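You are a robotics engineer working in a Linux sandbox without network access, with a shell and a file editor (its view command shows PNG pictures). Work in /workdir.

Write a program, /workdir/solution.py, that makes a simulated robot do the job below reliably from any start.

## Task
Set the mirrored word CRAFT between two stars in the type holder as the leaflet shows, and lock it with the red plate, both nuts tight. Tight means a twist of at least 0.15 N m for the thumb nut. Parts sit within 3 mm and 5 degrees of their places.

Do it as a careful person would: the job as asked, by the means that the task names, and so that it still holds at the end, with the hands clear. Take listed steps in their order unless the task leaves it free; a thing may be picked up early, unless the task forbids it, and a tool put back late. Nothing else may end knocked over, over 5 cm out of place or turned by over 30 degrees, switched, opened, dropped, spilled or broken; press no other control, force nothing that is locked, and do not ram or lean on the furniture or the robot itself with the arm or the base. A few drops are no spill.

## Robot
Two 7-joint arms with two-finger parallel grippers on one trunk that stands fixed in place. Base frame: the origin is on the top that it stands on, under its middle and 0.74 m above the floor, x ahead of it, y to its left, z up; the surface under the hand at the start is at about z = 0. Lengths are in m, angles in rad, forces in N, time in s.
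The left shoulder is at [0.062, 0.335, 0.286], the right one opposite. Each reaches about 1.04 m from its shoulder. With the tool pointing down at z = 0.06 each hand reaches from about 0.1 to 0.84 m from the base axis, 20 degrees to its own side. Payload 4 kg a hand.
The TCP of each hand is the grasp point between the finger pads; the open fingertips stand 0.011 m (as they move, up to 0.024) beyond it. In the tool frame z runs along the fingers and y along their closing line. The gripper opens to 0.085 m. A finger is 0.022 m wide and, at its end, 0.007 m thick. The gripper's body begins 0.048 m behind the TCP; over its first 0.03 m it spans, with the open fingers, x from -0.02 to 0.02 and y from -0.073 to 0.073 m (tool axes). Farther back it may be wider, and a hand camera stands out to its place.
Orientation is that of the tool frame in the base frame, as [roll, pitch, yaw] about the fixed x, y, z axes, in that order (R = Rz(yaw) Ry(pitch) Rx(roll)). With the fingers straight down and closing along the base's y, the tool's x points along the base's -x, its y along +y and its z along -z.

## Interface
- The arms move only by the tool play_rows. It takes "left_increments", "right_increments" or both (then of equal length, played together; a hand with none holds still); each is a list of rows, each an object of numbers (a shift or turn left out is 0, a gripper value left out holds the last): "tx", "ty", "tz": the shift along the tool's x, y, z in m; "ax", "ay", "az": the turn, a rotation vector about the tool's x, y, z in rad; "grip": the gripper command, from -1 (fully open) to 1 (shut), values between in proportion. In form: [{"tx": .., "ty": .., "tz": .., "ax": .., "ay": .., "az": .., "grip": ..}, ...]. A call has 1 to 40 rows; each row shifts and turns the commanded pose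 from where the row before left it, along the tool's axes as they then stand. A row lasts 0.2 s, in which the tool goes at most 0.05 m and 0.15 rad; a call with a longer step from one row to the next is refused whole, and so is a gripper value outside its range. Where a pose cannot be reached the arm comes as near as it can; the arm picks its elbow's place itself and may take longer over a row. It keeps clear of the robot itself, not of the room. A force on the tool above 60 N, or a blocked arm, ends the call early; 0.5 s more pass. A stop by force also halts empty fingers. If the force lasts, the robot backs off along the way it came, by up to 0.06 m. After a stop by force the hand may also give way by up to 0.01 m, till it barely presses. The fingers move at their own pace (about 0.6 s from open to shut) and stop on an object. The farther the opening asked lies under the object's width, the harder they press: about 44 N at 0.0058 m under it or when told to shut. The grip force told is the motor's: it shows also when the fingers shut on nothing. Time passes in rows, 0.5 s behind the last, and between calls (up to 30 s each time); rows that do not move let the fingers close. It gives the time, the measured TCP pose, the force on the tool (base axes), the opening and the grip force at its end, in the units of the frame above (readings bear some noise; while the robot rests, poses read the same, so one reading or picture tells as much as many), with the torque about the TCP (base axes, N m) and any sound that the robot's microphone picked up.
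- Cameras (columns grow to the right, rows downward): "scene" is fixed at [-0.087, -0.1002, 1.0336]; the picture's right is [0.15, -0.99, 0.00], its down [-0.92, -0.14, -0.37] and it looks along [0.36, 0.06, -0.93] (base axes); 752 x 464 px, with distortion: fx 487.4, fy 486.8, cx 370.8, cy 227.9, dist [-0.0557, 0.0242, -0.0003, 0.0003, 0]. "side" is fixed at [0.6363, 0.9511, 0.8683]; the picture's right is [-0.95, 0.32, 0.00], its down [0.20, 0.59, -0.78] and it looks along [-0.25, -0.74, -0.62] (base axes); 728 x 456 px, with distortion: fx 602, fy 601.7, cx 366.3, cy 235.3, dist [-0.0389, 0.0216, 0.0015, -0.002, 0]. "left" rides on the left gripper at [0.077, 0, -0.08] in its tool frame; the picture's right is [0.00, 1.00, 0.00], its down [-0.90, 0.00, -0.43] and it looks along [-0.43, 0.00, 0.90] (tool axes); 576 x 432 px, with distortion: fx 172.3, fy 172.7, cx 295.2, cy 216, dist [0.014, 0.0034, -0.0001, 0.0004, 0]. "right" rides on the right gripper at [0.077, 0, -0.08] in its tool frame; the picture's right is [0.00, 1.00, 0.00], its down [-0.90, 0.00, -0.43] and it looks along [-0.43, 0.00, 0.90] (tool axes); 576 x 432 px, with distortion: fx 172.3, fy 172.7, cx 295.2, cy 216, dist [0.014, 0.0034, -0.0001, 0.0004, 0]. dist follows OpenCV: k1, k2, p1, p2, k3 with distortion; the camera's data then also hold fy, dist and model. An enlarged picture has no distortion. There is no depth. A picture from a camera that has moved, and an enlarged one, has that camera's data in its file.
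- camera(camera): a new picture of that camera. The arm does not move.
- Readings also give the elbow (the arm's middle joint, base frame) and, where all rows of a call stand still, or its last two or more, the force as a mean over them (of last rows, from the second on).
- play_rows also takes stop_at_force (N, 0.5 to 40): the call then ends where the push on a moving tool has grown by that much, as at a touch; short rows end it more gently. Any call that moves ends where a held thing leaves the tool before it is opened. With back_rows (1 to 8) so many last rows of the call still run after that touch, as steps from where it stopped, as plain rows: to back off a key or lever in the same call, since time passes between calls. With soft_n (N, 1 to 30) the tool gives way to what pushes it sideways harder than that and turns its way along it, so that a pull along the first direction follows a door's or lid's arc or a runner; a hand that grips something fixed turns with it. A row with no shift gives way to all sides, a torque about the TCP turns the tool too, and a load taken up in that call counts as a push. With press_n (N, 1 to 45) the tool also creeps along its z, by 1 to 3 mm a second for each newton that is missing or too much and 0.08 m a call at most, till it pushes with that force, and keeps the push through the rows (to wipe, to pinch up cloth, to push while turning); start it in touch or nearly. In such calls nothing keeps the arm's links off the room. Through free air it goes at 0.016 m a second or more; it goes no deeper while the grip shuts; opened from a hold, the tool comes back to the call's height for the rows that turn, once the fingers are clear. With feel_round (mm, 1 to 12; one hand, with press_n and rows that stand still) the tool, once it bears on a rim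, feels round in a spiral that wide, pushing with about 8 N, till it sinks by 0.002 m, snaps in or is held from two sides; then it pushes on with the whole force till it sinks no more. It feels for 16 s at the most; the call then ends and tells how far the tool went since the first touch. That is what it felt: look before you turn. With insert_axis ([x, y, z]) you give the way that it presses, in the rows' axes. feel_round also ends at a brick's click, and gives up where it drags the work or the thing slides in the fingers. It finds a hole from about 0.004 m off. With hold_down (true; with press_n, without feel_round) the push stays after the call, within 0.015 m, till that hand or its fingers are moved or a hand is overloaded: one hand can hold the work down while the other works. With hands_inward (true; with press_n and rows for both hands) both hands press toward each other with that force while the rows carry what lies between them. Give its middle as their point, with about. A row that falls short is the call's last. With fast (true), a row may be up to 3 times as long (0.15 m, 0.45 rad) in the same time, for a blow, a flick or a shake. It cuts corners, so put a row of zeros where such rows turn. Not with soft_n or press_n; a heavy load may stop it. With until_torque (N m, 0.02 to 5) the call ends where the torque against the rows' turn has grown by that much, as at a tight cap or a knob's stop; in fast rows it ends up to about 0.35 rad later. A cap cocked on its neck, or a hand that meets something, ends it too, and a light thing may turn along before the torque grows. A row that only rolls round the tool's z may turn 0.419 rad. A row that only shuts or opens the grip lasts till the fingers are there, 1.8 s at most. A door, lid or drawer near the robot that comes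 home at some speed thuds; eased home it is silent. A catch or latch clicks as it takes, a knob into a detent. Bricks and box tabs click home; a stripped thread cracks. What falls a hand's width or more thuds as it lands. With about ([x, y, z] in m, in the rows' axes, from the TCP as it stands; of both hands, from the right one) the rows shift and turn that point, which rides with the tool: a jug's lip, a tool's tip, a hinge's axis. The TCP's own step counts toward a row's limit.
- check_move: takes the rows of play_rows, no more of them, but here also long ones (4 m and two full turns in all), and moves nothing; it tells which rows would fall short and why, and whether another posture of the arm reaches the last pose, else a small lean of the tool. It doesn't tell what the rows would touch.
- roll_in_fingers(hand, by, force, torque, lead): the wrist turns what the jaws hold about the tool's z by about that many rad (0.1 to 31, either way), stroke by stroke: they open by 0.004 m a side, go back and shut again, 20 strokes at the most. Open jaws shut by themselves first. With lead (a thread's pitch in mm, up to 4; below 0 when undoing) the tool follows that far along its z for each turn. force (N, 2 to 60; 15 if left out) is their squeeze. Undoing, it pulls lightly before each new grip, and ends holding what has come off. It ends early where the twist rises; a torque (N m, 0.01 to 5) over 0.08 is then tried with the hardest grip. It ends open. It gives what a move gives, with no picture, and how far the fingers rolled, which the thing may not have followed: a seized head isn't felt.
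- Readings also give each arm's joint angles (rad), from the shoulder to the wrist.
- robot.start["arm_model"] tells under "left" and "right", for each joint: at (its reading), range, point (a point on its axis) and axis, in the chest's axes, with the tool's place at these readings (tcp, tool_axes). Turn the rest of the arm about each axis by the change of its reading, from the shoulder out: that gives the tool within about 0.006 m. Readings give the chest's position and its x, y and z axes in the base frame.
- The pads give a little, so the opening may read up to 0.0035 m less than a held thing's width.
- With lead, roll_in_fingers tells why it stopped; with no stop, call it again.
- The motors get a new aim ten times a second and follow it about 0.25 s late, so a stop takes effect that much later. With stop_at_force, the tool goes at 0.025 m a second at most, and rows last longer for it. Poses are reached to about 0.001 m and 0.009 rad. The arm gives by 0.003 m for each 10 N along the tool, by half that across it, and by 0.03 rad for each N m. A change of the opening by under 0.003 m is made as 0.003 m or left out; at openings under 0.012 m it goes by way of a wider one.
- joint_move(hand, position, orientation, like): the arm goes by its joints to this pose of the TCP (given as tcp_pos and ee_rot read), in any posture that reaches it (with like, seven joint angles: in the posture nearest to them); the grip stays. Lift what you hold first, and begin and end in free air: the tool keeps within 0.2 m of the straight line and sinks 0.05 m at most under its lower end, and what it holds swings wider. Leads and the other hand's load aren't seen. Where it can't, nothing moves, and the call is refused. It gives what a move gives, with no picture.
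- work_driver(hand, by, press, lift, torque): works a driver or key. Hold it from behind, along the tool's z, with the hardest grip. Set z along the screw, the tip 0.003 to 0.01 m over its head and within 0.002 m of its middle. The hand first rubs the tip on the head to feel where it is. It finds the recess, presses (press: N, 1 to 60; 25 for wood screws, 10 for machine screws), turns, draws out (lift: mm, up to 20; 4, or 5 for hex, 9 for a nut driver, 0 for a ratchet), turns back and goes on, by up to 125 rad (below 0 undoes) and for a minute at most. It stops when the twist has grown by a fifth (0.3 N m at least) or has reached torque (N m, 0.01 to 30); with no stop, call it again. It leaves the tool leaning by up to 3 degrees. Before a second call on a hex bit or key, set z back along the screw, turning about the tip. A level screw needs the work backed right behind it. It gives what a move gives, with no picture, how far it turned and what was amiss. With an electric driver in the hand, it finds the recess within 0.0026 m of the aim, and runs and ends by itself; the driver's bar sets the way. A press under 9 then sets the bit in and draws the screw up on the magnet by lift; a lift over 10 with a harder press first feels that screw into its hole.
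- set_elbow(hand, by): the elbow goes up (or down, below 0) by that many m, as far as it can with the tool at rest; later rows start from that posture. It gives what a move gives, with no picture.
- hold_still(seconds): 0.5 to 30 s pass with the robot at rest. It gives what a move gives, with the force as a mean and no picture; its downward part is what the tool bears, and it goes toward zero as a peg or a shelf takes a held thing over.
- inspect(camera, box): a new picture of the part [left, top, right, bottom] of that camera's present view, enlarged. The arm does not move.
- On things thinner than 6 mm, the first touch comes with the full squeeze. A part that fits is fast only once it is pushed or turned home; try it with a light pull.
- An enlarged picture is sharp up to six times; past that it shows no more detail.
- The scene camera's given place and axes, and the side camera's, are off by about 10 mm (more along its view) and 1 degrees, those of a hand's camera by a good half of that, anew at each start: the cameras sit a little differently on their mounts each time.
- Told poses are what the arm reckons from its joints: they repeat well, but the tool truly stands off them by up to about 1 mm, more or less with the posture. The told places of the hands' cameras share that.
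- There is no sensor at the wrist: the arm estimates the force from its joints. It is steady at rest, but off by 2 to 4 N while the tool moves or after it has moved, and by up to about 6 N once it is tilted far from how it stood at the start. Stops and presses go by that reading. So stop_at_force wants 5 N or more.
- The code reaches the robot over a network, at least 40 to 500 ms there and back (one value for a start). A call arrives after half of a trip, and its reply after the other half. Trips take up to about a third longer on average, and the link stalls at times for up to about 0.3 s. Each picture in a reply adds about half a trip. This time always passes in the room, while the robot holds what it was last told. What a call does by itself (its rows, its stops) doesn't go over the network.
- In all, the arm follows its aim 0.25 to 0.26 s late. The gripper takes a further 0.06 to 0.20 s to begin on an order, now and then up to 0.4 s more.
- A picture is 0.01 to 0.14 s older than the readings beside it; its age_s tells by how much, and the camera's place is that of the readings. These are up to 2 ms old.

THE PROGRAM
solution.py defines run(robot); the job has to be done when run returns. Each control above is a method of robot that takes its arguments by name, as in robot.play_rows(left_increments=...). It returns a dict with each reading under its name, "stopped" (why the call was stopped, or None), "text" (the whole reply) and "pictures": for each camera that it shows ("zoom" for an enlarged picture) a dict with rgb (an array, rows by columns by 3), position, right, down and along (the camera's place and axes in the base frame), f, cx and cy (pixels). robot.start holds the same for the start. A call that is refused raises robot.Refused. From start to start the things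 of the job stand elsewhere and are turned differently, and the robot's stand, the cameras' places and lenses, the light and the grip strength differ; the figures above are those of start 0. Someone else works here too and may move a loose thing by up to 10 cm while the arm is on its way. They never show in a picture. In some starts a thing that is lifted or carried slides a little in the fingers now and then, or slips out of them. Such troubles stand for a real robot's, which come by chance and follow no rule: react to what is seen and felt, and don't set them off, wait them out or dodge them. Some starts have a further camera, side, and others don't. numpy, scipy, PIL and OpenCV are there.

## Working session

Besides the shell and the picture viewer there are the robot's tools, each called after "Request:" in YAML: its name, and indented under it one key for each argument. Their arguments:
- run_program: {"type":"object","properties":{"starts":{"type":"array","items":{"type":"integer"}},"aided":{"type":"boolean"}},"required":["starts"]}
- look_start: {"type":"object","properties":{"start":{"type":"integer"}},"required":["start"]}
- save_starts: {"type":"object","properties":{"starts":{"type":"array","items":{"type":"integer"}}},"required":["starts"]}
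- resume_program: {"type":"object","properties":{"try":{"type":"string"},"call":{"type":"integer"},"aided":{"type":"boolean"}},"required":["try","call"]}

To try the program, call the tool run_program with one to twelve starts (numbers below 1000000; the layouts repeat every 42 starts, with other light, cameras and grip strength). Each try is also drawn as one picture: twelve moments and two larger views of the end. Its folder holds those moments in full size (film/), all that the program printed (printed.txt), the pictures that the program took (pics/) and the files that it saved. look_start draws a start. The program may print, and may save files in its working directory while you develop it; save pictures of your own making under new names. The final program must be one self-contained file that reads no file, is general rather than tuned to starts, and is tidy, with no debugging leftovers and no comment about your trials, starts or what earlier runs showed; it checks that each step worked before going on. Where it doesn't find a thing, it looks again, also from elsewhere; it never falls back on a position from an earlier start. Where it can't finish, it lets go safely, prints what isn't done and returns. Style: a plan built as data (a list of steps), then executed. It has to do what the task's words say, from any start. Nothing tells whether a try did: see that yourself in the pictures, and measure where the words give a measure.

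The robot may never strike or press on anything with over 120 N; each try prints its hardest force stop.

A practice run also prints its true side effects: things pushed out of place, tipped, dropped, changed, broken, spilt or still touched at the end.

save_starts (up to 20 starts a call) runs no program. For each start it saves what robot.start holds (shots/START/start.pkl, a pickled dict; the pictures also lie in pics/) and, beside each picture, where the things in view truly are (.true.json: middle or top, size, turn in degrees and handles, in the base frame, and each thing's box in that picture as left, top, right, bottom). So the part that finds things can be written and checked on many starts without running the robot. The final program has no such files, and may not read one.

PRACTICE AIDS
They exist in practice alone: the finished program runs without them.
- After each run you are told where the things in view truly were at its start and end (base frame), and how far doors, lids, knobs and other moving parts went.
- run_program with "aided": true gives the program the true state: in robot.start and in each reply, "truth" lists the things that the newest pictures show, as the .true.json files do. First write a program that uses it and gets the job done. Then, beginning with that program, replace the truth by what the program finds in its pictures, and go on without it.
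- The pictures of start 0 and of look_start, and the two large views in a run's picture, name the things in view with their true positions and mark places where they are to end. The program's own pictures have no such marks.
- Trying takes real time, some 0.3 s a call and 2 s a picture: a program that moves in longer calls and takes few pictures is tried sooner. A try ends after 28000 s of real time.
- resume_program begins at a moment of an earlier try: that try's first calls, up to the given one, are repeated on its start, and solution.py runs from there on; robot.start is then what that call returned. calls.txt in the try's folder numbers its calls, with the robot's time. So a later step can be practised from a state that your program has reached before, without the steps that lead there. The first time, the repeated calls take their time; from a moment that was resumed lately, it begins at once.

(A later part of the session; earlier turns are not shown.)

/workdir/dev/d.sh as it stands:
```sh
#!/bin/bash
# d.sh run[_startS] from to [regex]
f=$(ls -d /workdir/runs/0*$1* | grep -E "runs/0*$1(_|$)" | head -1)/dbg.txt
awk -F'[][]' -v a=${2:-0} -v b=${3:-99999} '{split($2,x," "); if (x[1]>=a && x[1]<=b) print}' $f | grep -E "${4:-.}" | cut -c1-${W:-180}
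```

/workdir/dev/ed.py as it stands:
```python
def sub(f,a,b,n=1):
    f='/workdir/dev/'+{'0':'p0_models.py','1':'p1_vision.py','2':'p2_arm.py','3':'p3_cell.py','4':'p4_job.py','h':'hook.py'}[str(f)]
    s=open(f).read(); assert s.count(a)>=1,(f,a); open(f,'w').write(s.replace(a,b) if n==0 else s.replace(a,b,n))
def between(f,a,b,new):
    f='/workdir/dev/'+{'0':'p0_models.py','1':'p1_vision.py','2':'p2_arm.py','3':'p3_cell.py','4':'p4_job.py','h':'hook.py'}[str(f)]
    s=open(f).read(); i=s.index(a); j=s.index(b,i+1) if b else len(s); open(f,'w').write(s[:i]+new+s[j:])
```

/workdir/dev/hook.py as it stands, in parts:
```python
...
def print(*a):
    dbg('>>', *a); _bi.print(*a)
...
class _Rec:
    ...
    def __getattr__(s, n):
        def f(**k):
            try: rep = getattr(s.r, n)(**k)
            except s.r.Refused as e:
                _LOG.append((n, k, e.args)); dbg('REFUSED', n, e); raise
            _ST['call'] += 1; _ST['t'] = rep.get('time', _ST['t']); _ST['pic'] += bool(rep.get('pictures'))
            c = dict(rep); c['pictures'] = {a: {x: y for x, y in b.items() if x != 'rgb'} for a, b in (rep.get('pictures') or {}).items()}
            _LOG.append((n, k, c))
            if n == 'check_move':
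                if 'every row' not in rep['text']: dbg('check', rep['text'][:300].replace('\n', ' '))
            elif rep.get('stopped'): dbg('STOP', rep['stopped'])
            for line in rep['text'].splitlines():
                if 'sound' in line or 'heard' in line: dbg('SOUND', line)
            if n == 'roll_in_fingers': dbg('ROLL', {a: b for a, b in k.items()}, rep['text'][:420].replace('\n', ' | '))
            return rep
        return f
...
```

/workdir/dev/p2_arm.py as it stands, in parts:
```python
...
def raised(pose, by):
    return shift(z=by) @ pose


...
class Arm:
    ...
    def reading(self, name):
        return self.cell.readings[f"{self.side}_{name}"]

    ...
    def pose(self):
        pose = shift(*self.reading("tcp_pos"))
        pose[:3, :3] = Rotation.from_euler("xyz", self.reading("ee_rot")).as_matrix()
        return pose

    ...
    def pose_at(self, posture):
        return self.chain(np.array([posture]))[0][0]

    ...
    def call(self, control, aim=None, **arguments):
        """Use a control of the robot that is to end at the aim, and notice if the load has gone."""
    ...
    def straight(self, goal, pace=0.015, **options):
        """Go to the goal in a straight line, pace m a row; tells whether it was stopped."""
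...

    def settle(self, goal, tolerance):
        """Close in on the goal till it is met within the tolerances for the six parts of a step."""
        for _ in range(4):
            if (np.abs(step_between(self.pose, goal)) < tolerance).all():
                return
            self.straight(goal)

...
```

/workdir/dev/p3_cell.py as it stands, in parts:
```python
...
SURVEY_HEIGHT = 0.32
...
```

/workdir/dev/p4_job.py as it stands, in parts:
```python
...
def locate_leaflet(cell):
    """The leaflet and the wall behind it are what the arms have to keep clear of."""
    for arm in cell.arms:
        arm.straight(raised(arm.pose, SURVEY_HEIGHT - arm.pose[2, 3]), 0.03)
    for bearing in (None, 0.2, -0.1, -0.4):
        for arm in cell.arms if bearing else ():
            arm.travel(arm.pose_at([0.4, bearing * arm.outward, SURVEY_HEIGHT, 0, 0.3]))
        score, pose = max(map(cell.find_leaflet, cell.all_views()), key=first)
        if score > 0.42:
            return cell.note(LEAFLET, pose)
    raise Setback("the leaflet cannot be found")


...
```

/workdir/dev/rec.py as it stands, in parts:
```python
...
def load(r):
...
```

```bash
cd /workdir/dev && python3 - <<'E'
import pickle,numpy as np,glob
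np.set_printoptions(precision=2,suppress=True,linewidth=200)
for k in range(46):
    st=pickle.load(open('/workdir/shots/%d/start.pkl'%k,'rb')) if glob.glob('/workdir/shots/%d'%k) else pickle.load(open('shots/%d/start.pkl'%k,'rb'))
    print(k,*[str(np.array(st[s+'_joint angles']))+str(np.array(st[s+'_tcp_pos'])) for s in ('left','right')])
E
python3 - <<'E'
import pickle,numpy as np,glob
np.set_printoptions(precision=2,suppress=True,linewidth=200)
for d in sorted(glob.glob('/workdir/runs/02[34]_*')):
    st,L=pickle.load(open(d+'/log.pkl','rb'))
    for s in ('left','right'):
        J=np.array([r[s+'_joint angles'] for n,k,r in L if isinstance(r,dict) and s+'_joint angles' in r])
        print(d[-11:],s,J.min(0),J.max(0))
E
```

```text
0 [ 0.34  0.64 -0.4   1.    0.24  1.54  2.47][0.54 0.05 0.31] [ 0.54  0.3   1.07  1.61 -0.27  1.39 -2.58][ 0.44 -0.43  0.32]
1 [-0.52  0.38  0.27  1.42 -0.1   1.36 -2.35][0.42 0.63 0.3 ] [ 0.85  0.43  0.    1.41 -0.    1.3   2.29][0.37 0.03 0.28]
2 [ 0.65  0.48 -0.35  1.35  0.16  1.34  2.13][ 0.37 -0.05  0.28] [-0.25  0.48  0.5   1.46 -0.23  1.26 -2.37][ 0.47 -0.59  0.25]
3 [-0.75  0.61 -1.34  1.69  0.61  1.34  2.44][0.46 0.3  0.26] [ 0.72  0.38  0.22  1.31 -0.08  1.46  2.64][ 0.45 -0.07  0.33]
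4 [-0.64  0.47 -1.36  1.75  0.47  1.31  2.32][0.4  0.22 0.28] [ 0.1   0.41 -0.58  1.59  0.24  1.21  2.42][ 0.44 -0.12  0.25]
5 [-0.09  0.38 -0.77  1.58  0.27  1.29  2.42][0.44 0.15 0.28] [-0.09  0.35 -0.7   1.63  0.23  1.25  2.48][ 0.43 -0.16  0.28]
6 [-0.25  0.41 -1.05  1.43  0.36  1.5   2.35][0.43 0.15 0.34] [-0.48  0.54 -1.16  1.44  0.49  1.48  2.48][ 0.49 -0.24  0.31]
7 [-0.72  0.55 -1.28  1.64  0.54  1.36  2.5 ][0.46 0.29 0.27] [ 0.14  0.4  -0.56  1.45  0.21  1.35  2.43][ 0.45 -0.11  0.3 ]
8 [ 0.04  0.21 -0.43  1.51  0.09  1.45  2.68][0.42 0.19 0.35] [-0.07  0.36 -0.69  1.64  0.24  1.23  2.47][ 0.43 -0.16  0.27]
9 [ 0.24  0.43 -0.48  1.41  0.2   1.35  2.41][0.45 0.09 0.29] [ 1.89 -0.66  1.27  1.74  0.63  1.62  2.49][ 0.39 -0.37  0.33]
10 [-0.03  0.34 -0.66  1.57  0.21  1.31  2.48][0.43 0.15 0.29] [-0.63  0.61 -1.37  1.5   0.6   1.51  2.41][ 0.48 -0.26  0.31]
11 [ 0.15  0.42 -0.57  1.46  0.23  1.33  2.4 ][0.45 0.1  0.29] [-0.66  0.6  -1.38  1.5   0.59  1.52  2.43][ 0.47 -0.27  0.32]
12 [-0.46  0.62 -1.22  1.44  0.58  1.48  2.39][0.49 0.22 0.3 ] [ 0.04  0.38 -0.64  1.51  0.23  1.32  2.44][ 0.44 -0.13  0.29]
13 [ 0.32  0.33  0.66  1.46 -0.2   1.42 -2.8 ][0.49 0.39 0.32] [ 0.48  0.46 -0.2   1.4   0.09  1.29  2.45][ 0.46 -0.05  0.27]
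14 [-0.02  0.43  0.6   1.43 -0.24  1.36 -2.51][0.49 0.52 0.29] [ 0.71  0.34 -0.08  1.54  0.03  1.26  2.35][ 0.37 -0.03  0.28]
15 [-0.28  0.5  -0.85  1.46  0.38  1.36  2.55][0.5  0.22 0.28] [ 0.02  0.42 -0.65  1.63  0.27  1.19  2.41][ 0.44 -0.13  0.25]
16 [-0.16  0.44 -0.58  1.55  0.25  1.23  2.68][0.49 0.23 0.25] [ 0.01  0.38 -0.66  1.56  0.24  1.28  2.44][ 0.44 -0.14  0.28]
17 [ 0.1   0.31 -0.51  1.41  0.15  1.46  2.53][0.44 0.14 0.34] [-0.43  0.58 -0.95  1.49  0.48  1.32  2.58][ 0.52 -0.27  0.26]
18 [-0.53  0.7  -1.31  1.58  0.69  1.4   2.3 ][0.49 0.24 0.25] [ 0.01  0.37 -0.64  1.58  0.23  1.27  2.46][ 0.44 -0.14  0.28]
19 [-0.08  0.34 -0.65  1.7   0.21  1.18  2.52][0.43 0.17 0.26] [-0.1   0.36 -0.71  1.67  0.25  1.21  2.47][ 0.43 -0.16  0.26]
20 [ 0.07  0.66  0.84  1.32 -0.48  1.36 -2.38][0.55 0.53 0.24] [ 0.84  0.4   0.01  1.42 -0.01  1.32  2.32][0.38 0.02 0.29]
21 [ 0.17  0.42 -0.52  1.53  0.22  1.24  2.42][0.45 0.1  0.26] [ 2.08 -0.7   1.37  1.71  0.68  1.59  2.39][ 0.43 -0.34  0.31]
22 [ 0.15  0.31 -0.44  1.44  0.13  1.42  2.54][0.44 0.14 0.33] [-0.25  0.27 -0.82  1.52  0.2   1.44  2.57][ 0.42 -0.19  0.34]
23 [-0.6   0.5  -1.44  1.61  0.5   1.47  2.26][0.41 0.2  0.32] [-0.25  0.29 -0.84  1.54  0.22  1.41  2.53][ 0.42 -0.18  0.33]
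24 [-0.2   0.36 -0.81  1.7   0.27  1.21  2.47][0.42 0.18 0.26] [-0.59  0.63 -1.34  1.51  0.62  1.49  2.38][ 0.48 -0.25  0.3 ]
25 [-0.05  0.28 -0.59  1.59  0.16  1.32  2.57][0.43 0.17 0.3 ] [-0.54  0.58 -1.2   1.52  0.54  1.41  2.44][ 0.48 -0.25  0.29]
26 [-0.15  0.27 -0.66  1.68  0.17  1.25  2.59][0.42 0.19 0.28] [-0.01  0.38 -0.64  1.66  0.24  1.18  2.46][ 0.44 -0.15  0.25]
27 [-0.09  0.38 -0.77  1.59  0.28  1.28  2.42][0.44 0.15 0.28] [-0.43  0.55 -1.03  1.56  0.48  1.31  2.48][ 0.49 -0.24  0.26]
28 [-0.08  0.28 -0.65  1.53  0.17  1.38  2.56][0.43 0.17 0.32] [-0.69  0.34 -1.27  1.75  0.34  1.31  2.48][ 0.4  -0.23  0.29]
29 [ 0.26  0.44 -0.46  1.45  0.2   1.3   2.41][0.45 0.08 0.27] [-0.5   0.6  -1.13  1.61  0.56  1.29  2.42][ 0.49 -0.25  0.24]
30 [-0.62  0.49 -1.18  1.52  0.46  1.44  2.56][0.47 0.27 0.31] [-0.    0.36 -0.67  1.47  0.22  1.39  2.46][ 0.44 -0.14  0.32]
31 [ 0.61  0.43  1.15  1.43 -0.39  1.53 -2.62][0.49 0.38 0.34] [ 0.46  0.24 -0.29  1.54  0.07  1.37  2.38][ 0.37 -0.07  0.32]
32 [ 0.26  0.25  0.69  1.5  -0.16  1.45 -2.71][0.45 0.43 0.34] [ 0.83  0.38  0.02  1.4  -0.01  1.36  2.33][0.38 0.01 0.3 ]
33 [ 0.01  0.39 -0.65  1.6   0.25  1.23  2.44][0.44 0.14 0.26] [-0.45  0.55 -1.08  1.51  0.48  1.37  2.48][ 0.49 -0.24  0.28]
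34 [ 2.34 -0.87  1.41  1.71  0.85  1.61  2.16][0.46 0.29 0.27] [ 0.3   0.39 -0.41  1.27  0.15  1.51  2.45][ 0.45 -0.08  0.35]
35 [-0.43  0.21 -0.9   1.61  0.17  1.4   2.66][0.4  0.22 0.34] [-0.33  0.52 -0.97  1.4   0.43  1.44  2.51][ 0.5  -0.22  0.31]
36 [ 0.67  0.39 -0.19  1.51  0.08  1.25  2.27][0.38 0.01 0.27] [ 0.44  0.25  1.06  1.64 -0.22  1.38 -2.49][ 0.41 -0.47  0.32]
37 [-0.22  0.45 -0.7   1.49  0.29  1.31  2.63][0.5  0.22 0.28] [ 0.1   0.41 -0.58  1.55  0.23  1.25  2.43][ 0.44 -0.12  0.27]
38 [-0.25  0.52 -0.83  1.47  0.38  1.33  2.53][0.5  0.21 0.27] [-0.5   0.53 -1.16  1.42  0.48  1.5   2.5 ][ 0.49 -0.24  0.32]
39 [ 0.25  0.44 -0.47  1.46  0.2   1.29  2.4 ][0.45 0.08 0.27] [ 0.7   0.47  1.33  1.5  -0.46  1.52 -2.52][ 0.47 -0.39  0.33]
40 [-0.01  0.4  -0.67  1.62  0.26  1.22  2.42][0.44 0.14 0.26] [-0.01  0.35 -0.67  1.5   0.22  1.36  2.47][ 0.44 -0.14  0.31]
41 [-0.81  0.65 -1.48  1.65  0.65  1.45  2.4 ][0.45 0.3  0.28] [ 0.38  0.4  -0.28  1.36  0.11  1.39  2.48][ 0.45 -0.08  0.31]
42 [ 0.41  0.5  -0.35  1.39  0.17  1.29  2.38][0.46 0.04 0.26] [ 0.39  0.53  1.02  1.42 -0.45  1.43 -2.51][ 0.52 -0.43  0.29]
43 [ 0.13  0.47  0.86  1.48 -0.36  1.36 -2.39][0.49 0.52 0.28] [ 0.85  0.42 -0.01  1.3   0.01  1.42  2.28][0.37 0.03 0.31]
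44 [ 0.67  0.78  0.02  0.77 -0.01  1.59  2.49][ 0.54 -0.04  0.28] [ 0.    0.13  0.57  1.68 -0.07  1.35 -2.56][ 0.38 -0.5   0.32]
45 [ 2.31 -0.59  1.39  1.69  0.58  1.58  2.19][0.4  0.23 0.34] [-0.03  0.59 -0.68  1.4   0.37  1.28  2.47][ 0.52 -0.15  0.24]
/023_start1 left [-0.76  0.24 -0.75  0.91 -0.53  0.36 -2.35] [1.38 0.78 0.48 2.4  0.65 1.6  1.43]
/023_start1 right [-1.17  0.26 -1.06  0.91 -0.91 -0.12 -2.27] [1.83 1.21 1.19 2.02 0.94 1.75 2.29]
/023_start5 left [-0.53  0.25 -0.88  0.8  -0.9   0.7  -2.01] [1.25 1.17 1.12 1.97 0.84 1.55 2.45]
/023_start5 right [-0.66  0.24 -1.1   0.69 -0.8   0.63 -2.16] [1.3  1.25 0.85 1.87 1.06 1.44 2.51]
024_start10 left [-0.45  0.25 -1.03  0.85 -0.85  0.48 -1.96] [1.54 1.09 1.22 2.08 0.97 1.63 2.5 ]
024_start10 right [-1.15  0.26 -1.37  0.89 -0.29  0.37 -2.43] [1.21 1.11 0.03 2.13 0.98 1.6  2.42]
024_start11 left [-0.23  0.19 -0.86  0.45 -0.93  0.42 -1.93] [1.82 1.27 1.26 2.33 0.82 1.42 2.42]
024_start11 right [-1.47  0.27 -1.38  0.35  0.07  0.56 -2.33] [ 1.16  1.38 -0.29  2.22  1.05  1.58  2.43]
/024_start3 left [-0.77  0.25 -1.4   1.51 -0.1   0.54 -2.09] [0.79 0.83 0.31 2.25 1.34 1.5  2.5 ]
/024_start3 right [-1.42  0.32 -1.27  0.89 -1.42  0.56 -1.73] [1.89 1.21 1.35 2.2  1.11 1.57 2.64]
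/024_start4 left [-0.79  0.23 -1.4   1.52 -0.96  0.38 -2.08] [1.69 0.99 1.33 2.29 0.94 1.43 2.36]
/024_start4 right [-1.11  0.25 -0.97  1.16 -0.81  0.33 -2.48] [1.65 1.   0.87 2.16 0.94 1.41 2.46]
/024_start6 left [-0.25  0.24 -1.04  0.61 -0.06  0.54 -2.01] [0.83 1.22 0.2  1.87 0.67 1.43 2.34]
/024_start6 right [-1.63  0.26 -1.18  0.74 -0.87  0.49 -2.09] [1.43 1.24 0.94 2.1  1.11 1.49 2.49]
/024_start7 left [-0.73  0.24 -1.31  1.52 -0.94  0.39 -2.06] [1.54 0.94 1.32 2.27 0.93 1.48 2.55]
/024_start7 right [-1.33  0.25 -1.03  0.9  -0.9   0.54 -2.16] [1.57 1.11 0.99 1.97 0.99 1.41 2.44]
/024_start8 left [-0.43  0.22 -0.49  0.33 -0.51  0.74 -1.94] [1.31 1.3  0.7  1.96 0.45 1.53 2.67]
/024_start8 right [-0.68  0.24 -1.15  0.74 -1.01  0.6  -2.06] [1.27 1.18 1.12 1.94 1.09 1.44 2.5 ]
/024_start9 left [-0.26  0.25 -0.49  1.34 -0.39  0.61 -1.89] [1.09 0.75 0.86 2.   0.35 1.43 2.42]
/024_start9 right [ 1.62 -0.68  1.27  1.74  0.23  0.96 -0.19] [ 1.89 -0.3   2.45  1.96  0.65  1.62  2.49]
```

```bash
cd /workdir/dev && cat > t10.py <<'E'
import pickle,numpy as np,glob,os
from scipy.spatial.transform import Rotation as R
from scipy.optimize import least_squares
np.set_printoptions(precision=2,suppress=True,linewidth=200)
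def fk(m,q):
    T=np.eye(4); pts=[]
    for p,a,d in zip(m['point'],m['axis'],q-np.array(m['at'])):
        pts.append(T[:3,:3]@p+T[:3,3])
        M=np.eye(4); M[:3,:3]=R.from_rotvec(np.array(a)*d).as_matrix(); M[:3,3]=p-M[:3,:3]@p; T=T@M
    E=np.eye(4); E[:3,:3]=np.array(m['tool_axes']).T; E[:3,3]=m['tcp']
    return T@E,pts
for k,s in ((9,'right'),(21,'right'),(34,'left'),(45,'left')):
    f='/workdir/shots/%d/start.pkl'%k
    st=pickle.load(open(f if os.path.exists(f) else 'shots/%d/start.pkl'%k,'rb'))
    m=st['arm_model'][s]; q0=np.array(m['at']); T0,_=fk(m,q0); o=1 if s=='left' else -1
    b=np.arctan2(T0[1,3]-0.33*o,T0[0,3]-0.06)
    like=np.array([-o*b,0.3,0,1.5,0,1.3,q0[6]])
    def res(q):
        T,_=fk(m,q); return np.r_[(T[:3,3]-T0[:3,3])*100,R.from_matrix(T[:3,:3]@T0[:3,:3].T).as_rotvec()*30,(q-like)*0.1]
    q1=least_squares(res,like,bounds=([-3.05,0.02,-3.05,0.04,-3.05,-2.04,-3.05],[3.05,2.2,3.05,2.53,3.05,2.04,3.05])).x
    print(k,q0,q1)
    for t in np.linspace(0,1,7):
        T,p=fk(m,q0+(q1-q0)*t); print('   ',T[:3,3]-T0[:3,3],T[:3,2],p[3])
E
python3 t10.py
```

```text
9 [ 1.89 -0.66  1.27  1.74  0.63  1.62  2.49] [-1.12  0.21 -1.19  1.68  0.2   1.38  3.05]
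    [0. 0. 0.] [ 0. -0. -1.] [ 0.15 -0.57  0.34]
    [-0.03 -0.02  0.08] [ 0.23 -0.06 -0.97] [ 0.03 -0.53  0.37]
    [-0.05 -0.01  0.12] [ 0.32 -0.21 -0.92] [-0.03 -0.45  0.39]
    [-0.04  0.01  0.11] [ 0.27 -0.32 -0.91] [-0.03 -0.37  0.41]
    [-0.02  0.02  0.07] [ 0.15 -0.34 -0.93] [ 0.02 -0.33  0.42]
    [-0.01  0.01  0.02] [ 0.02 -0.22 -0.97] [ 0.07 -0.35  0.42]
    [ 0.  0. -0.] [ 0. -0. -1.] [ 0.09 -0.41  0.41]
21 [ 2.08 -0.7   1.37  1.71  0.68  1.59  2.39] [-0.53  0.19 -0.6   1.67  0.11  1.32  3.05]
    [0. 0. 0.] [ 0.  0. -1.] [ 0.2  -0.56  0.33]
    [-0.02 -0.02  0.08] [ 0.21  0.01 -0.98] [ 0.08 -0.54  0.36]
    [-0.05 -0.02  0.13] [ 0.32 -0.08 -0.94] [ 0.01 -0.48  0.39]
    [-0.05 -0.    0.13] [ 0.32 -0.18 -0.93] [-0.01 -0.41  0.41]
    [-0.03  0.01  0.1 ] [ 0.23 -0.23 -0.95] [ 0.02 -0.35  0.42]
    [-0.01  0.01  0.05] [ 0.1  -0.17 -0.98] [ 0.07 -0.34  0.42]
    [ 0.  0. -0.] [ 0.  0. -1.] [ 0.12 -0.37  0.41]
34 [ 2.34 -0.87  1.41  1.7   0.86  1.61  2.16] [-0.01  0.27 -0.15  1.67  0.04  1.2   3.  ]
    [0. 0. 0.] [ 0.  0. -1.] [0.29 0.55 0.28]
    [-0.02  0.04  0.1 ] [ 0.2  -0.06 -0.98] [0.16 0.57 0.33]
    [-0.05  0.04  0.16] [ 0.34 -0.01 -0.94] [0.06 0.52 0.37]
    [-0.06  0.02  0.18] [ 0.38  0.09 -0.92] [0.02 0.44 0.4 ]
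    [-0.05 -0.    0.14] [ 0.31  0.16 -0.94] [0.03 0.36 0.42]
    [-0.02 -0.01  0.08] [ 0.16  0.14 -0.98] [0.09 0.32 0.42]
    [ 0. -0.  0.] [ 0.  0. -1.] [0.17 0.34 0.41]
45 [ 2.31 -0.59  1.39  1.69  0.58  1.58  2.18] [ 0.24  0.1  -0.05  1.66  0.01  1.38  2.85]
    [0. 0. 0.] [ 0. -0. -1.] [0.22 0.49 0.35]
    [-0.01  0.02  0.05] [ 0.12 -0.05 -0.99] [0.14 0.5  0.38]
    [-0.03  0.02  0.08] [ 0.2  -0.03 -0.98] [0.07 0.47 0.4 ]
    [-0.04  0.01  0.09] [ 0.23  0.01 -0.97] [0.04 0.42 0.41]
    [-0.03  0.    0.07] [ 0.19  0.06 -0.98] [0.03 0.37 0.42]
    [-0.02 -0.    0.04] [ 0.11  0.06 -0.99] [0.06 0.34 0.42]
    [ 0. -0.  0.] [ 0. -0. -1.] [0.1  0.33 0.42]
```

```bash
cd /workdir/dev && python3 - <<'E'
from ed import *
sub(2,'''    def settle(self, goal, tolerance):''','''    def untwist(self):
        """If the shoulder is turned over, where its first joint soon runs out, bring it to its usual side."""
        if self.reading("joint angles")[1] < 0:
            posture = np.r_[0.4, self.posture(self.pose)[1:3], 0, 0]
            goal = self.pose_at(posture)
            self.call("joint_move", goal, hand=self.side, position=goal[:3, 3].tolist(),
                      orientation=Rotation.from_matrix(goal[:3, :3]).as_euler("xyz").tolist(),
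                      like=[-self.outward * float(posture[1]), 0.3, 0, 1.55, 0, 1.3, 0])

    def settle(self, goal, tolerance):''')
sub(4,'''        arm.straight(raised(arm.pose, SURVEY_HEIGHT - arm.pose[2, 3]), 0.03)
''','''        arm.straight(raised(arm.pose, SURVEY_HEIGHT - arm.pose[2, 3]), 0.03)
        arm.untwist()
''')
sub('h',"rep['text'][:420].replace('\\n', ' | '))","rep.get('fingers rolled'), rep.get('strokes'))")
E
W=250 ./d.sh 24_start4 0 999 '>>|choose|KNOWN|check' | head -40;  W=250 ./d.sh 24_start7 0 999 '>>|choose|check' | head -30
```

```text
[  6   4   2.5] >> Done: find the leaflet
[ 42  24  51.5] scan KNOWN leaflet(598.0 -14.7 0.0|-80.0) plate(410.7 -189.3 12.0|-105.6) holder(275.9 9.2 0.0|-85.8) plate rest(410.7 -189.3 0.0|-105.6) T(441.6 285.3 0.0|115.2) R(122.9 18.9 0.0|-174.8) *(365.9 77.6 0.0|-165.5) A(66.9 134.2 0.0|75.4
[ 64  32 102.8] scan KNOWN plate(410.7 -189.3 12.0|-105.6) holder(275.9 9.2 0.0|-85.8) plate rest(410.7 -189.3 0.0|-105.6) T(441.6 285.3 0.0|115.2) R(122.9 18.9 0.0|-174.8) *(365.9 77.6 0.0|-165.5) A(66.9 134.2 0.0|75.4) K(271.1 211.3 0.0|-93.0) L(34
[ 64  32 102.8] >> Done: find the parts
[ 64  32 102.8] choose * (365.9 77.6 0.0|-165.5) right final True q [ 0.51  0.93  0.04 -0.68  0.  ] goal (-57.0 0.0 12.0|-0.0) 
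[ 94  40 143.0] >> Done: set block 1, *
[ 94  40 143.0] choose T (441.6 285.3 0.0|115.2) left final True q [ 0.38 -0.11  0.04  2.12  0.  ] goal (-40.0 0.0 12.0|-0.0) 
[124  48 186.3] >> Done: set block 2, T
[124  48 186.3] choose F (362.4 -21.5 0.0|-4.7) left final True q [ 0.47 -0.86  0.04  0.77  0.  ] goal (-22.5 0.0 12.0|-0.0) 
[150  56 218.1] >> Done: set block 3, F
[150  56 218.1] >> Setback in 'set block 4, A': no way is found to bring the A to its place
[155  57 224.8] scan KNOWN plate(410.7 -189.3 12.0|-105.6) plate rest(410.7 -189.3 0.0|-105.6) T(272.3 48.4 12.0|-85.7) R(122.9 18.9 0.0|-174.8) *(271.0 65.3 12.0|-85.9) A(66.9 134.2 0.0|75.4) K(271.1 211.3 0.0|-93.0) L(340.8 271.5 0.0|-86.4) *(207.9
[155  57 224.8] choose A (66.9 134.2 0.0|75.4) right final True q [ 0.47  1.56  0.04 -0.24  0.  ] goal (-3.0 0.0 12.0|-0.0) 
[185  65 268.8] >> Done: set block 4, A
[185  65 268.8] choose R (122.9 18.9 0.0|-174.8) right final False q [ 0.41  1.08  0.04 -0.98 -0.42] goal (180.0 30.0 0.0|140.2) 
[199  66 295.0] choose R (179.6 30.3 0.0|140.3) right final True q [ 0.38  1.26  0.04 -1.95  0.  ] goal (18.0 0.0 12.0|-0.0) 
[229  74 329.6] >> Done: set block 5, R
[229  74 329.6] choose C (121.9 255.2 0.0|88.7) right final False q [ 0.6   1.32  0.04 -1.34 -0.28] goal (180.0 30.0 0.0|133.7) 
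[243  75 356.4] choose C (180.2 30.4 0.0|133.6) right final True q [ 0.38  1.25  0.04 -2.06  0.  ] goal (37.5 0.0 12.0|-0.0) 
[269  83 388.1] >> Done: set block 6, C
[269  83 388.1] choose * (207.9 188.5 0.0|76.5) right final True q [0.54 1.29 0.04 0.04 0.  ] goal (56.0 0.0 12.0|-0.0) 
[299  91 427.3] >> Done: set block 7, *
[299  91 427.3] choose plate (410.7 -189.3 12.0|-105.6) right final True q [0.38 0.38 0.04 0.92 0.  ] goal (0.0 0.0 20.0|-0.0) 
[331 102 466.9] >> Done: lay the plate on
[331 102 466.9] choose nut (95.2 -102.4 0.0|0.0) left final True q [ 0.43 -1.49  0.03  2.01  0.  ] goal (-102.0 0.0 32.5|-0.0) 
[356 107 508.4] >> Done: put a nut on the stud at the free end
[431 110 684.2] >> Done: tighten the nut at the free end
[431 110 684.2] choose nut (192.8 -120.0 0.0|-0.0) left final True q [ 0.47 -1.28  0.03  1.28  0.  ] goal (102.0 0.0 32.5|-0.0) 
[454 115 721.8] >> Done: put a nut on the stud at the handle
[527 118 886.3] >> Done: tighten the nut at the handle
[531 118 893.6] >> Done: take the hands away
[  6   4   1.8] >> Done: find the leaflet
[ 18   8  31.3] >> Setback in 'find the parts': block R is no longer where it was
[ 77  39 100.2] >> Done: find the parts
[ 77  39 100.2] choose * (481.2 369.8 0.0|-44.9) left final True q [ 0.43  0.09  0.04 -0.87  0.  ] goal (-57.0 0.0 12.0|-0.0) 
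[108  47 139.0] >> Done: set block 1, *
[108  47 139.0] choose T (528.8 351.3 0.0|-92.1) left final True q [ 0.47  0.04  0.04 -1.65  0.  ] goal (-40.0 0.0 12.0|-0.0) 
[138  55 167.2] >> Done: set block 2, T
[138  55 167.2] >> Setback in 'set block 3, F': no way is found to bring the F to its place
[142  56 170.0] choose F (212.1 50.6 0.0|-54.8) right final True q [0.41 1.18 0.04 1.   0.  ] goal (-22.5 0.0 12.0|-0.0) 
[170  64 202.1] >> Done: set block 3, F
[170  64 202.1] choose A (526.7 131.6 0.0|151.9) right final True q [ 0.66  0.78  0.04 -1.27  0.  ] goal (-3.0 0.0 12.0|-0.0) 
[196  72 229.4] >> Done: set block 4, A
[196  72 229.4] choose R (483.0 289.8 0.0|83.7) left final True q [ 0.42 -0.09  0.04  1.55  0.  ] goal (18.0 0.0 12.0|-0.0) 
[226  80 263.9] >> Done: set block 5, R
[226  80 263.9] choose C (405.9 172.5 0.0|-0.1) left final True q [ 0.38 -0.42  0.04  0.42  0.  ] goal (37.5 0.0 12.0|-0.0) 
[253  88 290.9] >> Done: set block 6, C
[253  88 290.9] choose * (170.3 239.0 0.0|87.4) right final True q [0.58 1.38 0.04 0.14 0.  ] goal (56.0 0.0 12.0|-0.0) 
[281  96 326.4] >> Done: set block 7, *
[281  96 326.4] choose plate (461.8 -126.8 12.0|106.4) right final True q [0.45 0.47 0.04 1.39 0.  ] goal (0.0 0.0 20.0|180.0) 
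[311 107 357.1] >> Done: lay the plate on
[311 107 357.1] choose nut (122.0 -80.0 0.0|-0.0) left final True q [ 0.41 -1.42  0.03 -0.67  0.  ] goal (-102.0 0.0 32.5|-150.0) 
[335 112 390.5] >> Done: put a nut on the stud at the free end
[412 115 561.4] >> Done: tighten the nut at the free end
[412 115 561.4] choose nut (124.6 -22.0 0.0|0.0) left final False q [ 0.4  -1.06  0.03  1.06 -0.42] goal (180.0 -30.0 0.0|-90.0) 
[428 116 593.8] choose nut (180.0 -30.8 0.0|-89.8) left final True q [ 0.38 -1.25  0.03 -0.84  0.  ] goal (102.0 0.0 32.5|-0.0) 
[448 121 614.9] >> Done: put a nut on the stud at the handle
[521 124 761.1] >> Done: tighten the nut at the handle
[525 124 768.5] >> Done: take the hands away
```

```bash
cd /workdir/dev && n=$(grep -n "falls short" ../runs/024_start3/dbg.txt | head -1 | cut -d: -f1); sed -n "$((n-14)),$((n+50))p" ../runs/024_start3/dbg.txt | grep -v -E "supports|search|spots|find_leaflet" | cut -c1-200; cat t5.py t6.py
```

```text
[265  81 366.5] fit sup 1.00 n [(10, 10), (10, 10), (0, 0)] (269.7 140.3 12.0|-89.8) d[-0.12 0.02 0.00|0.0 0.0 4.4] 
[265  81 366.5] fit sup 1.00 n [(0, 0), (28, 28), (0, 0)] (269.9 103.3 12.0|-89.8) d[-0.09 0.01 0.00|0.0 0.0 -1.8] 
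[265  81 366.5] fit sup 1.00 n [(20, 20), (0, 0), (0, 0)] (270.0 157.2 12.0|-90.0) d[-0.09 -0.03 0.00|0.0 0.0 -1.9] 
[265  81 366.5] fit sup 1.00 n [(0, 0), (24, 24), (0, 0)] (269.9 122.8 12.0|-90.0) d[-0.13 -0.01 0.00|0.0 0.0 -1.2] 
[265  81 366.5] fit sup 1.00 n [(0, 0), (12, 12), (28, 28)] (269.8 62.7 12.0|-89.8) d[-0.16 -0.37 0.00|0.0 0.0 3.7] 
[265  81 366.5] fit sup 1.00 n [(0, 0), (43, 43), (0, 0)] (269.8 82.3 12.0|-89.8) d[-0.25 0.03 0.00|0.0 0.0 8.0] 
[265  81 366.5] measure_holder True (270.2 100.0 0.0|-90.0) seats T(-40.2 -0.4 12.0|0.2) A(-3.2 -0.2 12.0|0.2) *(-57.2 -0.1 12.0|-0.1) F(-22.8 -0.3 12.0|-0.0) C(37.3 -0.4 12.0|0.2) R(17.7 -0.4 12.0|0.
[265  81 366.5] >> Done: set block 6, C
[265  81 366.5] STEP 8 at call 265
[265  81 366.5] choose * (170.2 369.0 0.0|-159.6) right final False q [0.63 1.34 0.04 0.58 0.28] goal (360.0 270.0 0.0|110.4) 
[266  81 369.5] grip 30.0 -> 30.4 
[268  81 372.1] travel right (176.7 351.4 87.2|110.4) err [0.82 0.24 -0.14|0.5 -0.3 -0.1] j [ 1.56  0.98  0.52  1.12 -0.73  0.98  1.  ] 
[269  82 372.1] recognise * (169.4 368.6 0.0|-159.5) 
[270  82 374.2] >> Setback in 'set block 7, *': the right arm falls short
[271  82 375.4] grip 46.4 -> 46.5 
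[272  82 376.7] grip 42.4 -> 42.5 
[272  82 376.7] choose * (169.4 368.6 0.0|-159.5) right final False q [ 0.6   1.31  0.04 -2.52 -0.42] goal (180.0 240.0 0.0|-114.5) 
[273  82 378.2] grip 30.0 -> 30.4 
[275  82 384.7] travel right (179.5 341.6 87.5|-69.5) err [-0.00 -0.45 0.25|-2.7 2.9 6.6] j [ 1.76  1.08  1.03  1.34 -1.36  1.13 -1.72] (3.6s)
[276  83 384.7] recognise * (169.5 368.6 0.0|-159.4) 
[277  83 387.1] straight False (175.5 352.5 61.5|-69.4) err [-0.52 -0.33 0.48|-3.4 2.9 4.9] F [0.0, 0.4, -1.1] 
[278  83 389.0] >> Setback in 'set block 7, *': the right arm falls short
[279  83 390.2] grip 58.5 -> 58.3 
[280  83 391.3] grip 42.4 -> 42.5 
[281  83 392.6] straight False (178.9 342.9 85.0|-69.2) err [0.41 0.62 -0.51|-0.0 -0.0 -0.0] F [0.1, 0.6, -2.5] 
[281  83 392.6] choose * (169.5 368.6 0.0|-159.4) right final False q [0.56 1.26 0.04 0.67 0.56] goal (180.0 240.0 0.0|-114.4) 
[282  83 394.1] grip 30.0 -> 30.4 
[284  83 401.3] travel right (183.4 331.4 87.3|110.6) err [-0.26 -0.28 0.90|-0.6 1.5 -0.0] j [ 1.38  0.84  0.26  1.51 -1.07  0.61  1.54] (4.0s)
[285  84 401.3] recognise * (169.3 368.8 0.0|-159.6) 
[286  84 403.9] straight False (177.5 346.7 61.3|110.4) err [-0.21 0.19 0.93|0.6 1.5 -2.0] F [-0.8, -0.8, -0.8] 
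[287  84 407.1] straight False (172.3 360.8 37.3|110.4) err [0.14 0.16 -0.50|-0.4 1.5 -2.0] F [-0.6, -0.1, -1.9] 
[288  84 408.2] grip 0.0 -> 16.1 
[289  84 410.3] straight False (183.3 331.4 87.5|110.5) err [-0.06 0.44 -0.24|3.4 -2.3 1.6] F [0.1, 0.5, -4.4] 
[291  84 415.2] travel right (216.4 223.4 87.7|155.7) err [0.87 -0.33 0.07|1.6 0.0 5.6] j [ 1.1   0.9   0.17  1.36 -0.77  1.14  2.15] (4.6s)
[292  84 418.5] straight False (191.3 234.8 43.7|155.7) err [0.08 -0.01 0.76|3.9 0.0 -1.1] F [0.7, -1.6, -2.0] (3.0s)
[293  84 420.9] straight False (187.9 236.4 36.7|155.7) err [0.86 0.49 -0.52|3.9 0.0 -1.1] F [0.4, -2.0, 0.1] 
[294  84 422.2] grip 28.1 -> 28.5 
[295  84 423.9] straight False (216.4 223.8 86.8|155.8) err [-0.51 0.09 0.51|-2.7 0.0 -1.4] F [0.7, -1.0, -3.2] 
[295  84 423.9] choose * (179.7 240.5 0.0|-114.2) right final True q [ 0.58  1.37  0.04 -0.22  0.  ] goal (56.0 0.0 12.0|-0.0) 
[296  84 425.1] grip 36.0 -> 36.3 
[298  84 428.9] travel right (178.1 236.9 85.9|65.8) err [-0.02 0.13 -0.57|1.6 0.0 6.6] j [ 1.76  0.95  0.81  1.32 -0.7   1.16  0.26] 
[299  85 428.9] recognise * (180.5 240.4 0.0|-114.4) 
[300  85 431.3] straight False (178.9 236.7 59.9|65.6) err [-0.52 -0.17 1.03|3.6 -4.0 2.6] F [0.5, 0.3, 0.4] 
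[301  85 432.2] straight False (178.9 236.7 59.9|65.6) err [-0.30 -0.16 0.23|1.6 -2.0 2.6] F [0.4, 0.2, 0.3] 
[302  85 434.2] straight False (178.9 236.7 35.9|65.6) err [0.14 0.08 0.23|1.6 -2.0 0.6] F [-0.6, 0.5, 0.1] 
[303  85 435.5] grip 0.0 -> 22.0 
[304  85 437.6] straight False (179.0 236.7 85.8|65.6) err [-0.33 -0.20 -0.09|0.2 -1.0 -0.3] F [-1.4, -0.6, -2.3] 
[306  85 440.8] travel right (270.1 58.0 140.0|89.9) err [0.17 -0.06 0.10|-3.6 -4.0 -0.5] j [ 1.61  0.6   0.8   1.79 -0.51  0.97  0.97] (3.1s)
[309  88 440.8] fit sup 0.91 n [(26, 26), (29, 29), (20, 20)] (270.4 100.2 -1.3|-90.0) d[-0.12 0.24 -1.28|0.4 0.1 -0.6] 
[309  88 440.8] fit sup 1.00 n [(5, 5), (10, 10), (0, 0)] (269.9 140.2 12.0|-90.0) d[0.22 -0.04 0.00|0.0 0.0 -4.0] 
[309  88 440.8] fit sup 1.00 n [(0, 0), (28, 28), (0, 0)] (270.2 103.1 12.0|-89.7) d[0.26 -0.01 0.00|0.0 0.0 2.1] 
[309  88 440.8] fit sup 1.00 n [(20, 20), (0, 0), (0, 0)] (270.3 157.1 12.0|-90.0) d[0.16 0.05 0.00|0.0 0.0 1.1] 
[309  88 440.8] fit sup 1.00 n [(0, 0), (24, 24), (0, 0)] (270.1 122.7 12.0|-89.7) d[0.29 -0.00 0.00|0.0 0.0 5.4] 
[309  88 440.8] fit sup 1.00 n [(0, 0), (12, 12), (28, 28)] (270.1 62.6 12.0|-89.6) d[0.25 0.04 0.00|0.0 0.0 4.2] 
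[309  88 440.8] fit sup 1.00 n [(0, 0), (43, 43), (6, 6)] (270.0 82.2 12.0|-89.6) d[0.24 0.02 0.00|0.0 0.0 4.2] 
[309  88 440.8] measure_holder True (270.4 100.2 0.0|-90.0) seats T(-40.0 -0.5 12.0|-0.0) A(-3.0 -0.2 12.0|0.3) *(-57.0 -0.1 12.0|-0.0) F(-22.5 -0.3 12.0|0.3) C(37.6 -0.3 12.0|0.5) R(18.0 -0.4 12.0|0.
[310  89 440.8] fit sup 1.00 n [(28, 28)] (270.8 62.4 104.2|-90.1) d[-0.31 0.63 -0.03|-0.7 -1.7 -2.6] 
[310  89 440.8] measure_load hold [4.42 -0.63 -35.72|0.4 -4.5 -3141.6] w 22.0 
[312  89 444.4] travel right (269.9 39.7 85.7|90.0) err [0.31 0.35 0.62|0.7 0.3 1.5] j [ 1.53  0.65  0.71  1.91 -0.59  0.8   1.07] 
[313  89 446.5] straight False (269.9 39.7 58.2|90.0) err [0.21 0.05 0.82|0.7 0.3 1.5] F [-2.1, 0.0, 0.5] 
import sys, time, pickle; sys.path.insert(0,'/workdir/dev')
from rec import *
import glob, json
m=code()
def things(s):
    T={}
    for f in glob.glob(f'/workdir/shots/{s}/**/*.true.json',recursive=True):
        d=json.load(open(f)); d=d if isinstance(d,list) else d.get('things',d)
        for t in d: T[(t['name'],tuple(t['centre']))]=t
    return list(T.values())
class R:
    def __init__(s,k): s.start=pickle.load(open(f'/workdir/shots/{k}/start.pkl','rb'))
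def cell_for(s):
    c=m.Cell(R(s))
    for t in things(s):
        n=t['name']; p=m.shift(*t['centre'][:2])@m.turn(z=np.radians(t['yaw']))
        if n=='type holder': c.things.append(m.Thing(m.HOLDER,p@m.shift(-0.0605)))
        elif n=='keeper plate': c.things.append(m.Thing(m.PLATE,m.raised(p,0.012))); c.things.append(m.Thing(m.REST,p))
        elif n=='thumb nut': c.things.append(m.Thing(m.NUT,m.shift(*t['centre'][:2])))
        elif n=='leaflet': c.things.append(m.Thing(m.LEAFLET,p@m.shift(0,-0.02)))
        elif 'type block' in n: c.things.append(m.Thing(m.BLOCKS['*' if 'star' in n else n.split()[1].upper()],p))
    return c
if __name__=='__main__':
  for s in map(int,sys.argv[1:]):
    c=cell_for(s); out=[]; t0=time.time()
    jobs=[(m.BLOCKS[g],[m.block_seat(i)]) for i,g in enumerate(m.WORD[::-1])]+[(m.PLATE,[m.shift(z=.02)@m.turn(z=y) for y in (0,np.pi)])]
    jobs+=[(m.NUT,[m.shift(e*.102,0,.0325)@m.turn(z=y) for y in np.arange(12)*np.pi/6]) for e in (-1,1)]
    for model,seats in jobs:
        if not c.loose(model) or not c.all(m.HOLDER): out.append(model.name+':unseen'); continue
        w=model.name+':'
        try:
            for _ in range(3):
                th,arm,grip,goal=m.choose(c,model,seats); c.active=arm
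                st=m.picking_strain(c,arm,th,th.pose,grip); w+=arm.side[0]
                if grip.final:
                    st2=m.placing_strain(c,arm,th,grip,goal); w+='' if max(st,st2)<1 else '(%.1f,%.1f)'%(st,st2)
                    th.seat=goal; th.pose=c.one(m.HOLDER).pose@goal; break
                w+='[%d]>'%np.degrees(arm.posture(th.pose@grip.pose)[4]); th.pose=goal
        except m.Setback as e: w+='FAIL'
        out.append(w)
    print(s,' '.join(out),'%.0fs'%(time.time()-t0),flush=True)
import sys; sys.path.insert(0,'/workdir/dev')
from t5 import *
def why(c,th,top=6):
    res=[]
    for arm in c.arms:
        for g in m.grips_for(th.model):
            tool=th.pose@g.pose; ob=c.obstacles(arm,[th],other_parked=True); solids,berths=zip(*ob)
            q=np.array([arm.posture(p) for p in (tool,m.raised(tool,m.HOVER))])
            lim,gap=arm.slack(q,solids,m.hand_balls(g.width+0.014))
            room=(gap/berths).min(0)
            res.append((min(lim.min()/0.06,room.min()-0.25),arm.side,np.round(q[0],2),g.width,'lim',lim.min(0).argmin(),round(lim.min(),3),'solid',room.argmin(),np.round(gap[:,room.argmin()],3)))
    for r in sorted(res,key=lambda r:-r[0])[:top]: print(*r)
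c=cell_for(3); c.things=[t for t in c.things if t.model.name not in 'TFA']; why(c,c.one(m.BLOCKS['R']),10)
c=cell_for(20); c.things=[t for t in c.things if t.model.name not in 'TFARC*']; why(c,min(c.all(m.NUT),key=lambda t:t.pose[0,3]),10)
```

```bash
cd /workdir/dev && W=900 ./d.sh 24_start7 60 142 'KNOWN' | tail -3; W=900 ./d.sh 24_start4 0 156 'KNOWN'; cat rec.py | head -40
```

```text
[ 77  39 100.2] scan KNOWN leaflet(665.2 143.9 0.0|-93.4) plate(461.8 -126.8 12.0|106.4) holder(328.2 56.8 0.0|-86.5) plate rest(461.8 -126.8 0.0|106.4) A(526.7 131.6 0.0|151.9) R(483.0 289.8 0.0|83.7) C(405.9 172.5 0.0|-0.1) K(318.5 260.5 0.0|-92.9) *(170.3 239.0 0.0|87.4) F(212.1 50.6 0.0|-54.8) nut(124.6 -22.0 0.0|0.0) L(391.0 320.2 0.0|-87.2) T(528.8 351.3 0.0|-92.1) *(481.2 369.8 0.0|-44.9) small thing(223.7 32.4 0.0|-0.0) nut(122.0 -80.0 0.0|-0.0) (12.0s)
[142  56 170.0] scan KNOWN leaflet(665.2 143.9 0.0|-93.4) plate(461.8 -126.8 12.0|106.4) plate rest(461.8 -126.8 0.0|106.4) A(526.7 131.6 0.0|151.9) R(483.0 289.8 0.0|83.7) C(405.9 172.5 0.0|-0.1) K(318.5 260.5 0.0|-92.9) *(170.3 239.0 0.0|87.4) F(212.1 50.6 0.0|-54.8) nut(124.6 -22.0 0.0|0.0) L(391.0 320.2 0.0|-87.2) T(327.3 97.3 12.0|-86.6) *(326.0 114.6 12.0|-86.6) nut(122.0 -80.0 0.0|-0.0) holder(329.6 57.8 0.0|-86.5) 
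[ 42  24  51.5] scan KNOWN leaflet(598.0 -14.7 0.0|-80.0) plate(410.7 -189.3 12.0|-105.6) holder(275.9 9.2 0.0|-85.8) plate rest(410.7 -189.3 0.0|-105.6) T(441.6 285.3 0.0|115.2) R(122.9 18.9 0.0|-174.8) *(365.9 77.6 0.0|-165.5) A(66.9 134.2 0.0|75.4) K(271.1 211.3 0.0|-93.0) L(340.8 271.5 0.0|-86.4) *(207.9 188.5 0.0|76.5) F(362.4 -21.5 0.0|-4.7) C(121.9 255.2 0.0|88.7) nut(95.2 -102.4 0.0|0.0) (48.6s)
[ 64  32 102.8] scan KNOWN plate(410.7 -189.3 12.0|-105.6) holder(275.9 9.2 0.0|-85.8) plate rest(410.7 -189.3 0.0|-105.6) T(441.6 285.3 0.0|115.2) R(122.9 18.9 0.0|-174.8) *(365.9 77.6 0.0|-165.5) A(66.9 134.2 0.0|75.4) K(271.1 211.3 0.0|-93.0) L(340.8 271.5 0.0|-86.4) *(207.9 188.5 0.0|76.5) F(362.4 -21.5 0.0|-4.7) C(121.9 255.2 0.0|88.7) nut(95.2 -102.4 0.0|0.0) leaflet(597.5 -25.0 0.0|-81.7) small thing(77.6 108.3 0.0|-0.0) nut(192.8 -120.0 0.0|-0.0) (6.6s)
[155  57 224.8] scan KNOWN plate(410.7 -189.3 12.0|-105.6) plate rest(410.7 -189.3 0.0|-105.6) T(272.3 48.4 12.0|-85.7) R(122.9 18.9 0.0|-174.8) *(271.0 65.3 12.0|-85.9) A(66.9 134.2 0.0|75.4) K(271.1 211.3 0.0|-93.0) L(340.8 271.5 0.0|-86.4) *(207.9 188.5 0.0|76.5) F(274.2 30.9 12.0|-86.1) C(121.9 255.2 0.0|88.7) nut(95.2 -102.4 0.0|0.0) leaflet(597.5 -25.0 0.0|-81.7) nut(192.8 -120.0 0.0|-0.0) holder(275.5 8.7 0.0|-85.9) 
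import pickle, glob, cv2, json, numpy as np, os, sys
np.set_printoptions(precision=2, suppress=True, linewidth=200)
def code(parts=('p0_models','p1_vision','p2_arm','p3_cell','p4_job')):
    import types
    m=types.ModuleType('sol'); sys.modules['sol']=m
    exec(compile('\n'.join(open(f'/workdir/dev/{p}.py').read() for p in parts),'sol','exec'),m.__dict__)
    return m
def rundir(r):
    a,_,b=str(r).partition('_start')
    return glob.glob(f'/workdir/runs/{int(a):03d}_start{b or "*"}')[0]
def load(r):
    d=rundir(r)
    st,log=pickle.load(open(d+'/log.pkl','rb'))
    files=sorted((f for f in glob.glob(d+'/pics/*.png') if not os.path.basename(f).startswith('000_')),key=lambda f:int(os.path.basename(f).split('_')[0]))
    out=[]; rd=dict(st); k=0
    for n,kw,rep in log:
        if not isinstance(rep,dict): continue
        if n not in('camera','inspect','check_move'): rd=dict(rd); rd.update(rep)
        for name,p in rep['pictures'].items():
            p=dict(p); p['file']=files[k]; k+=1
            out.append(dict(method=n,cam=kw['camera'],kw=kw,pic=p,readings=rd,truth=rep.get('truth')))
    return st,out
def rgb(e):
    p=e['pic']
    if 'rgb' not in p: p['rgb']=cv2.imread(p['file'])[...,::-1]
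    return p
def view(m,e,corr=np.eye(4)):
    v=m.View(rgb(e),corr)
    return v.without(s.at(v.told@m.inverse(m.CAMERA)) for s in m.gripper_solids(e['readings'][e['cam']+'_grip_width']))
def P(m,p): return '(%.1f %.1f %.1f|%.1f)' % (*(p[:3, 3] * 1000), np.degrees(m.heading(p)))
def draw(m,v,edges,pose,marks=None,k=2):
    im=cv2.resize(np.ascontiguousarray(v.rgb[...,::-1]*(0.5+0.5*v.clear[...,None])).astype(np.uint8),None,fx=k,fy=k,interpolation=cv2.INTER_CUBIC)
    f=lambda p:tuple(int(x) for x in np.round(((p+0.5)*k-0.5)*16))
    a=v.pixels(m.carry(pose,edges[:,:3]-edges[:,3:6])); b=v.pixels(m.carry(pose,edges[:,:3]+edges[:,3:6]))
    facing=((v.pose[:3,3]-m.carry(pose,edges[:,:3]))*(edges[:,6:9]@pose[:3,:3].T)).sum(1)*edges[:,12]>=0
    for p,q in zip(a[facing],b[facing]): cv2.line(im,f(np.clip(p,-999,2999)),f(np.clip(q,-999,2999)),(0,255,0),1,cv2.LINE_AA,4)
    if marks is not None:
        for p in marks.pixels: cv2.circle(im,f(p),24,(0,0,255),-1,cv2.LINE_AA,4)
    return im
def fits(m,r,call,last=None):
```

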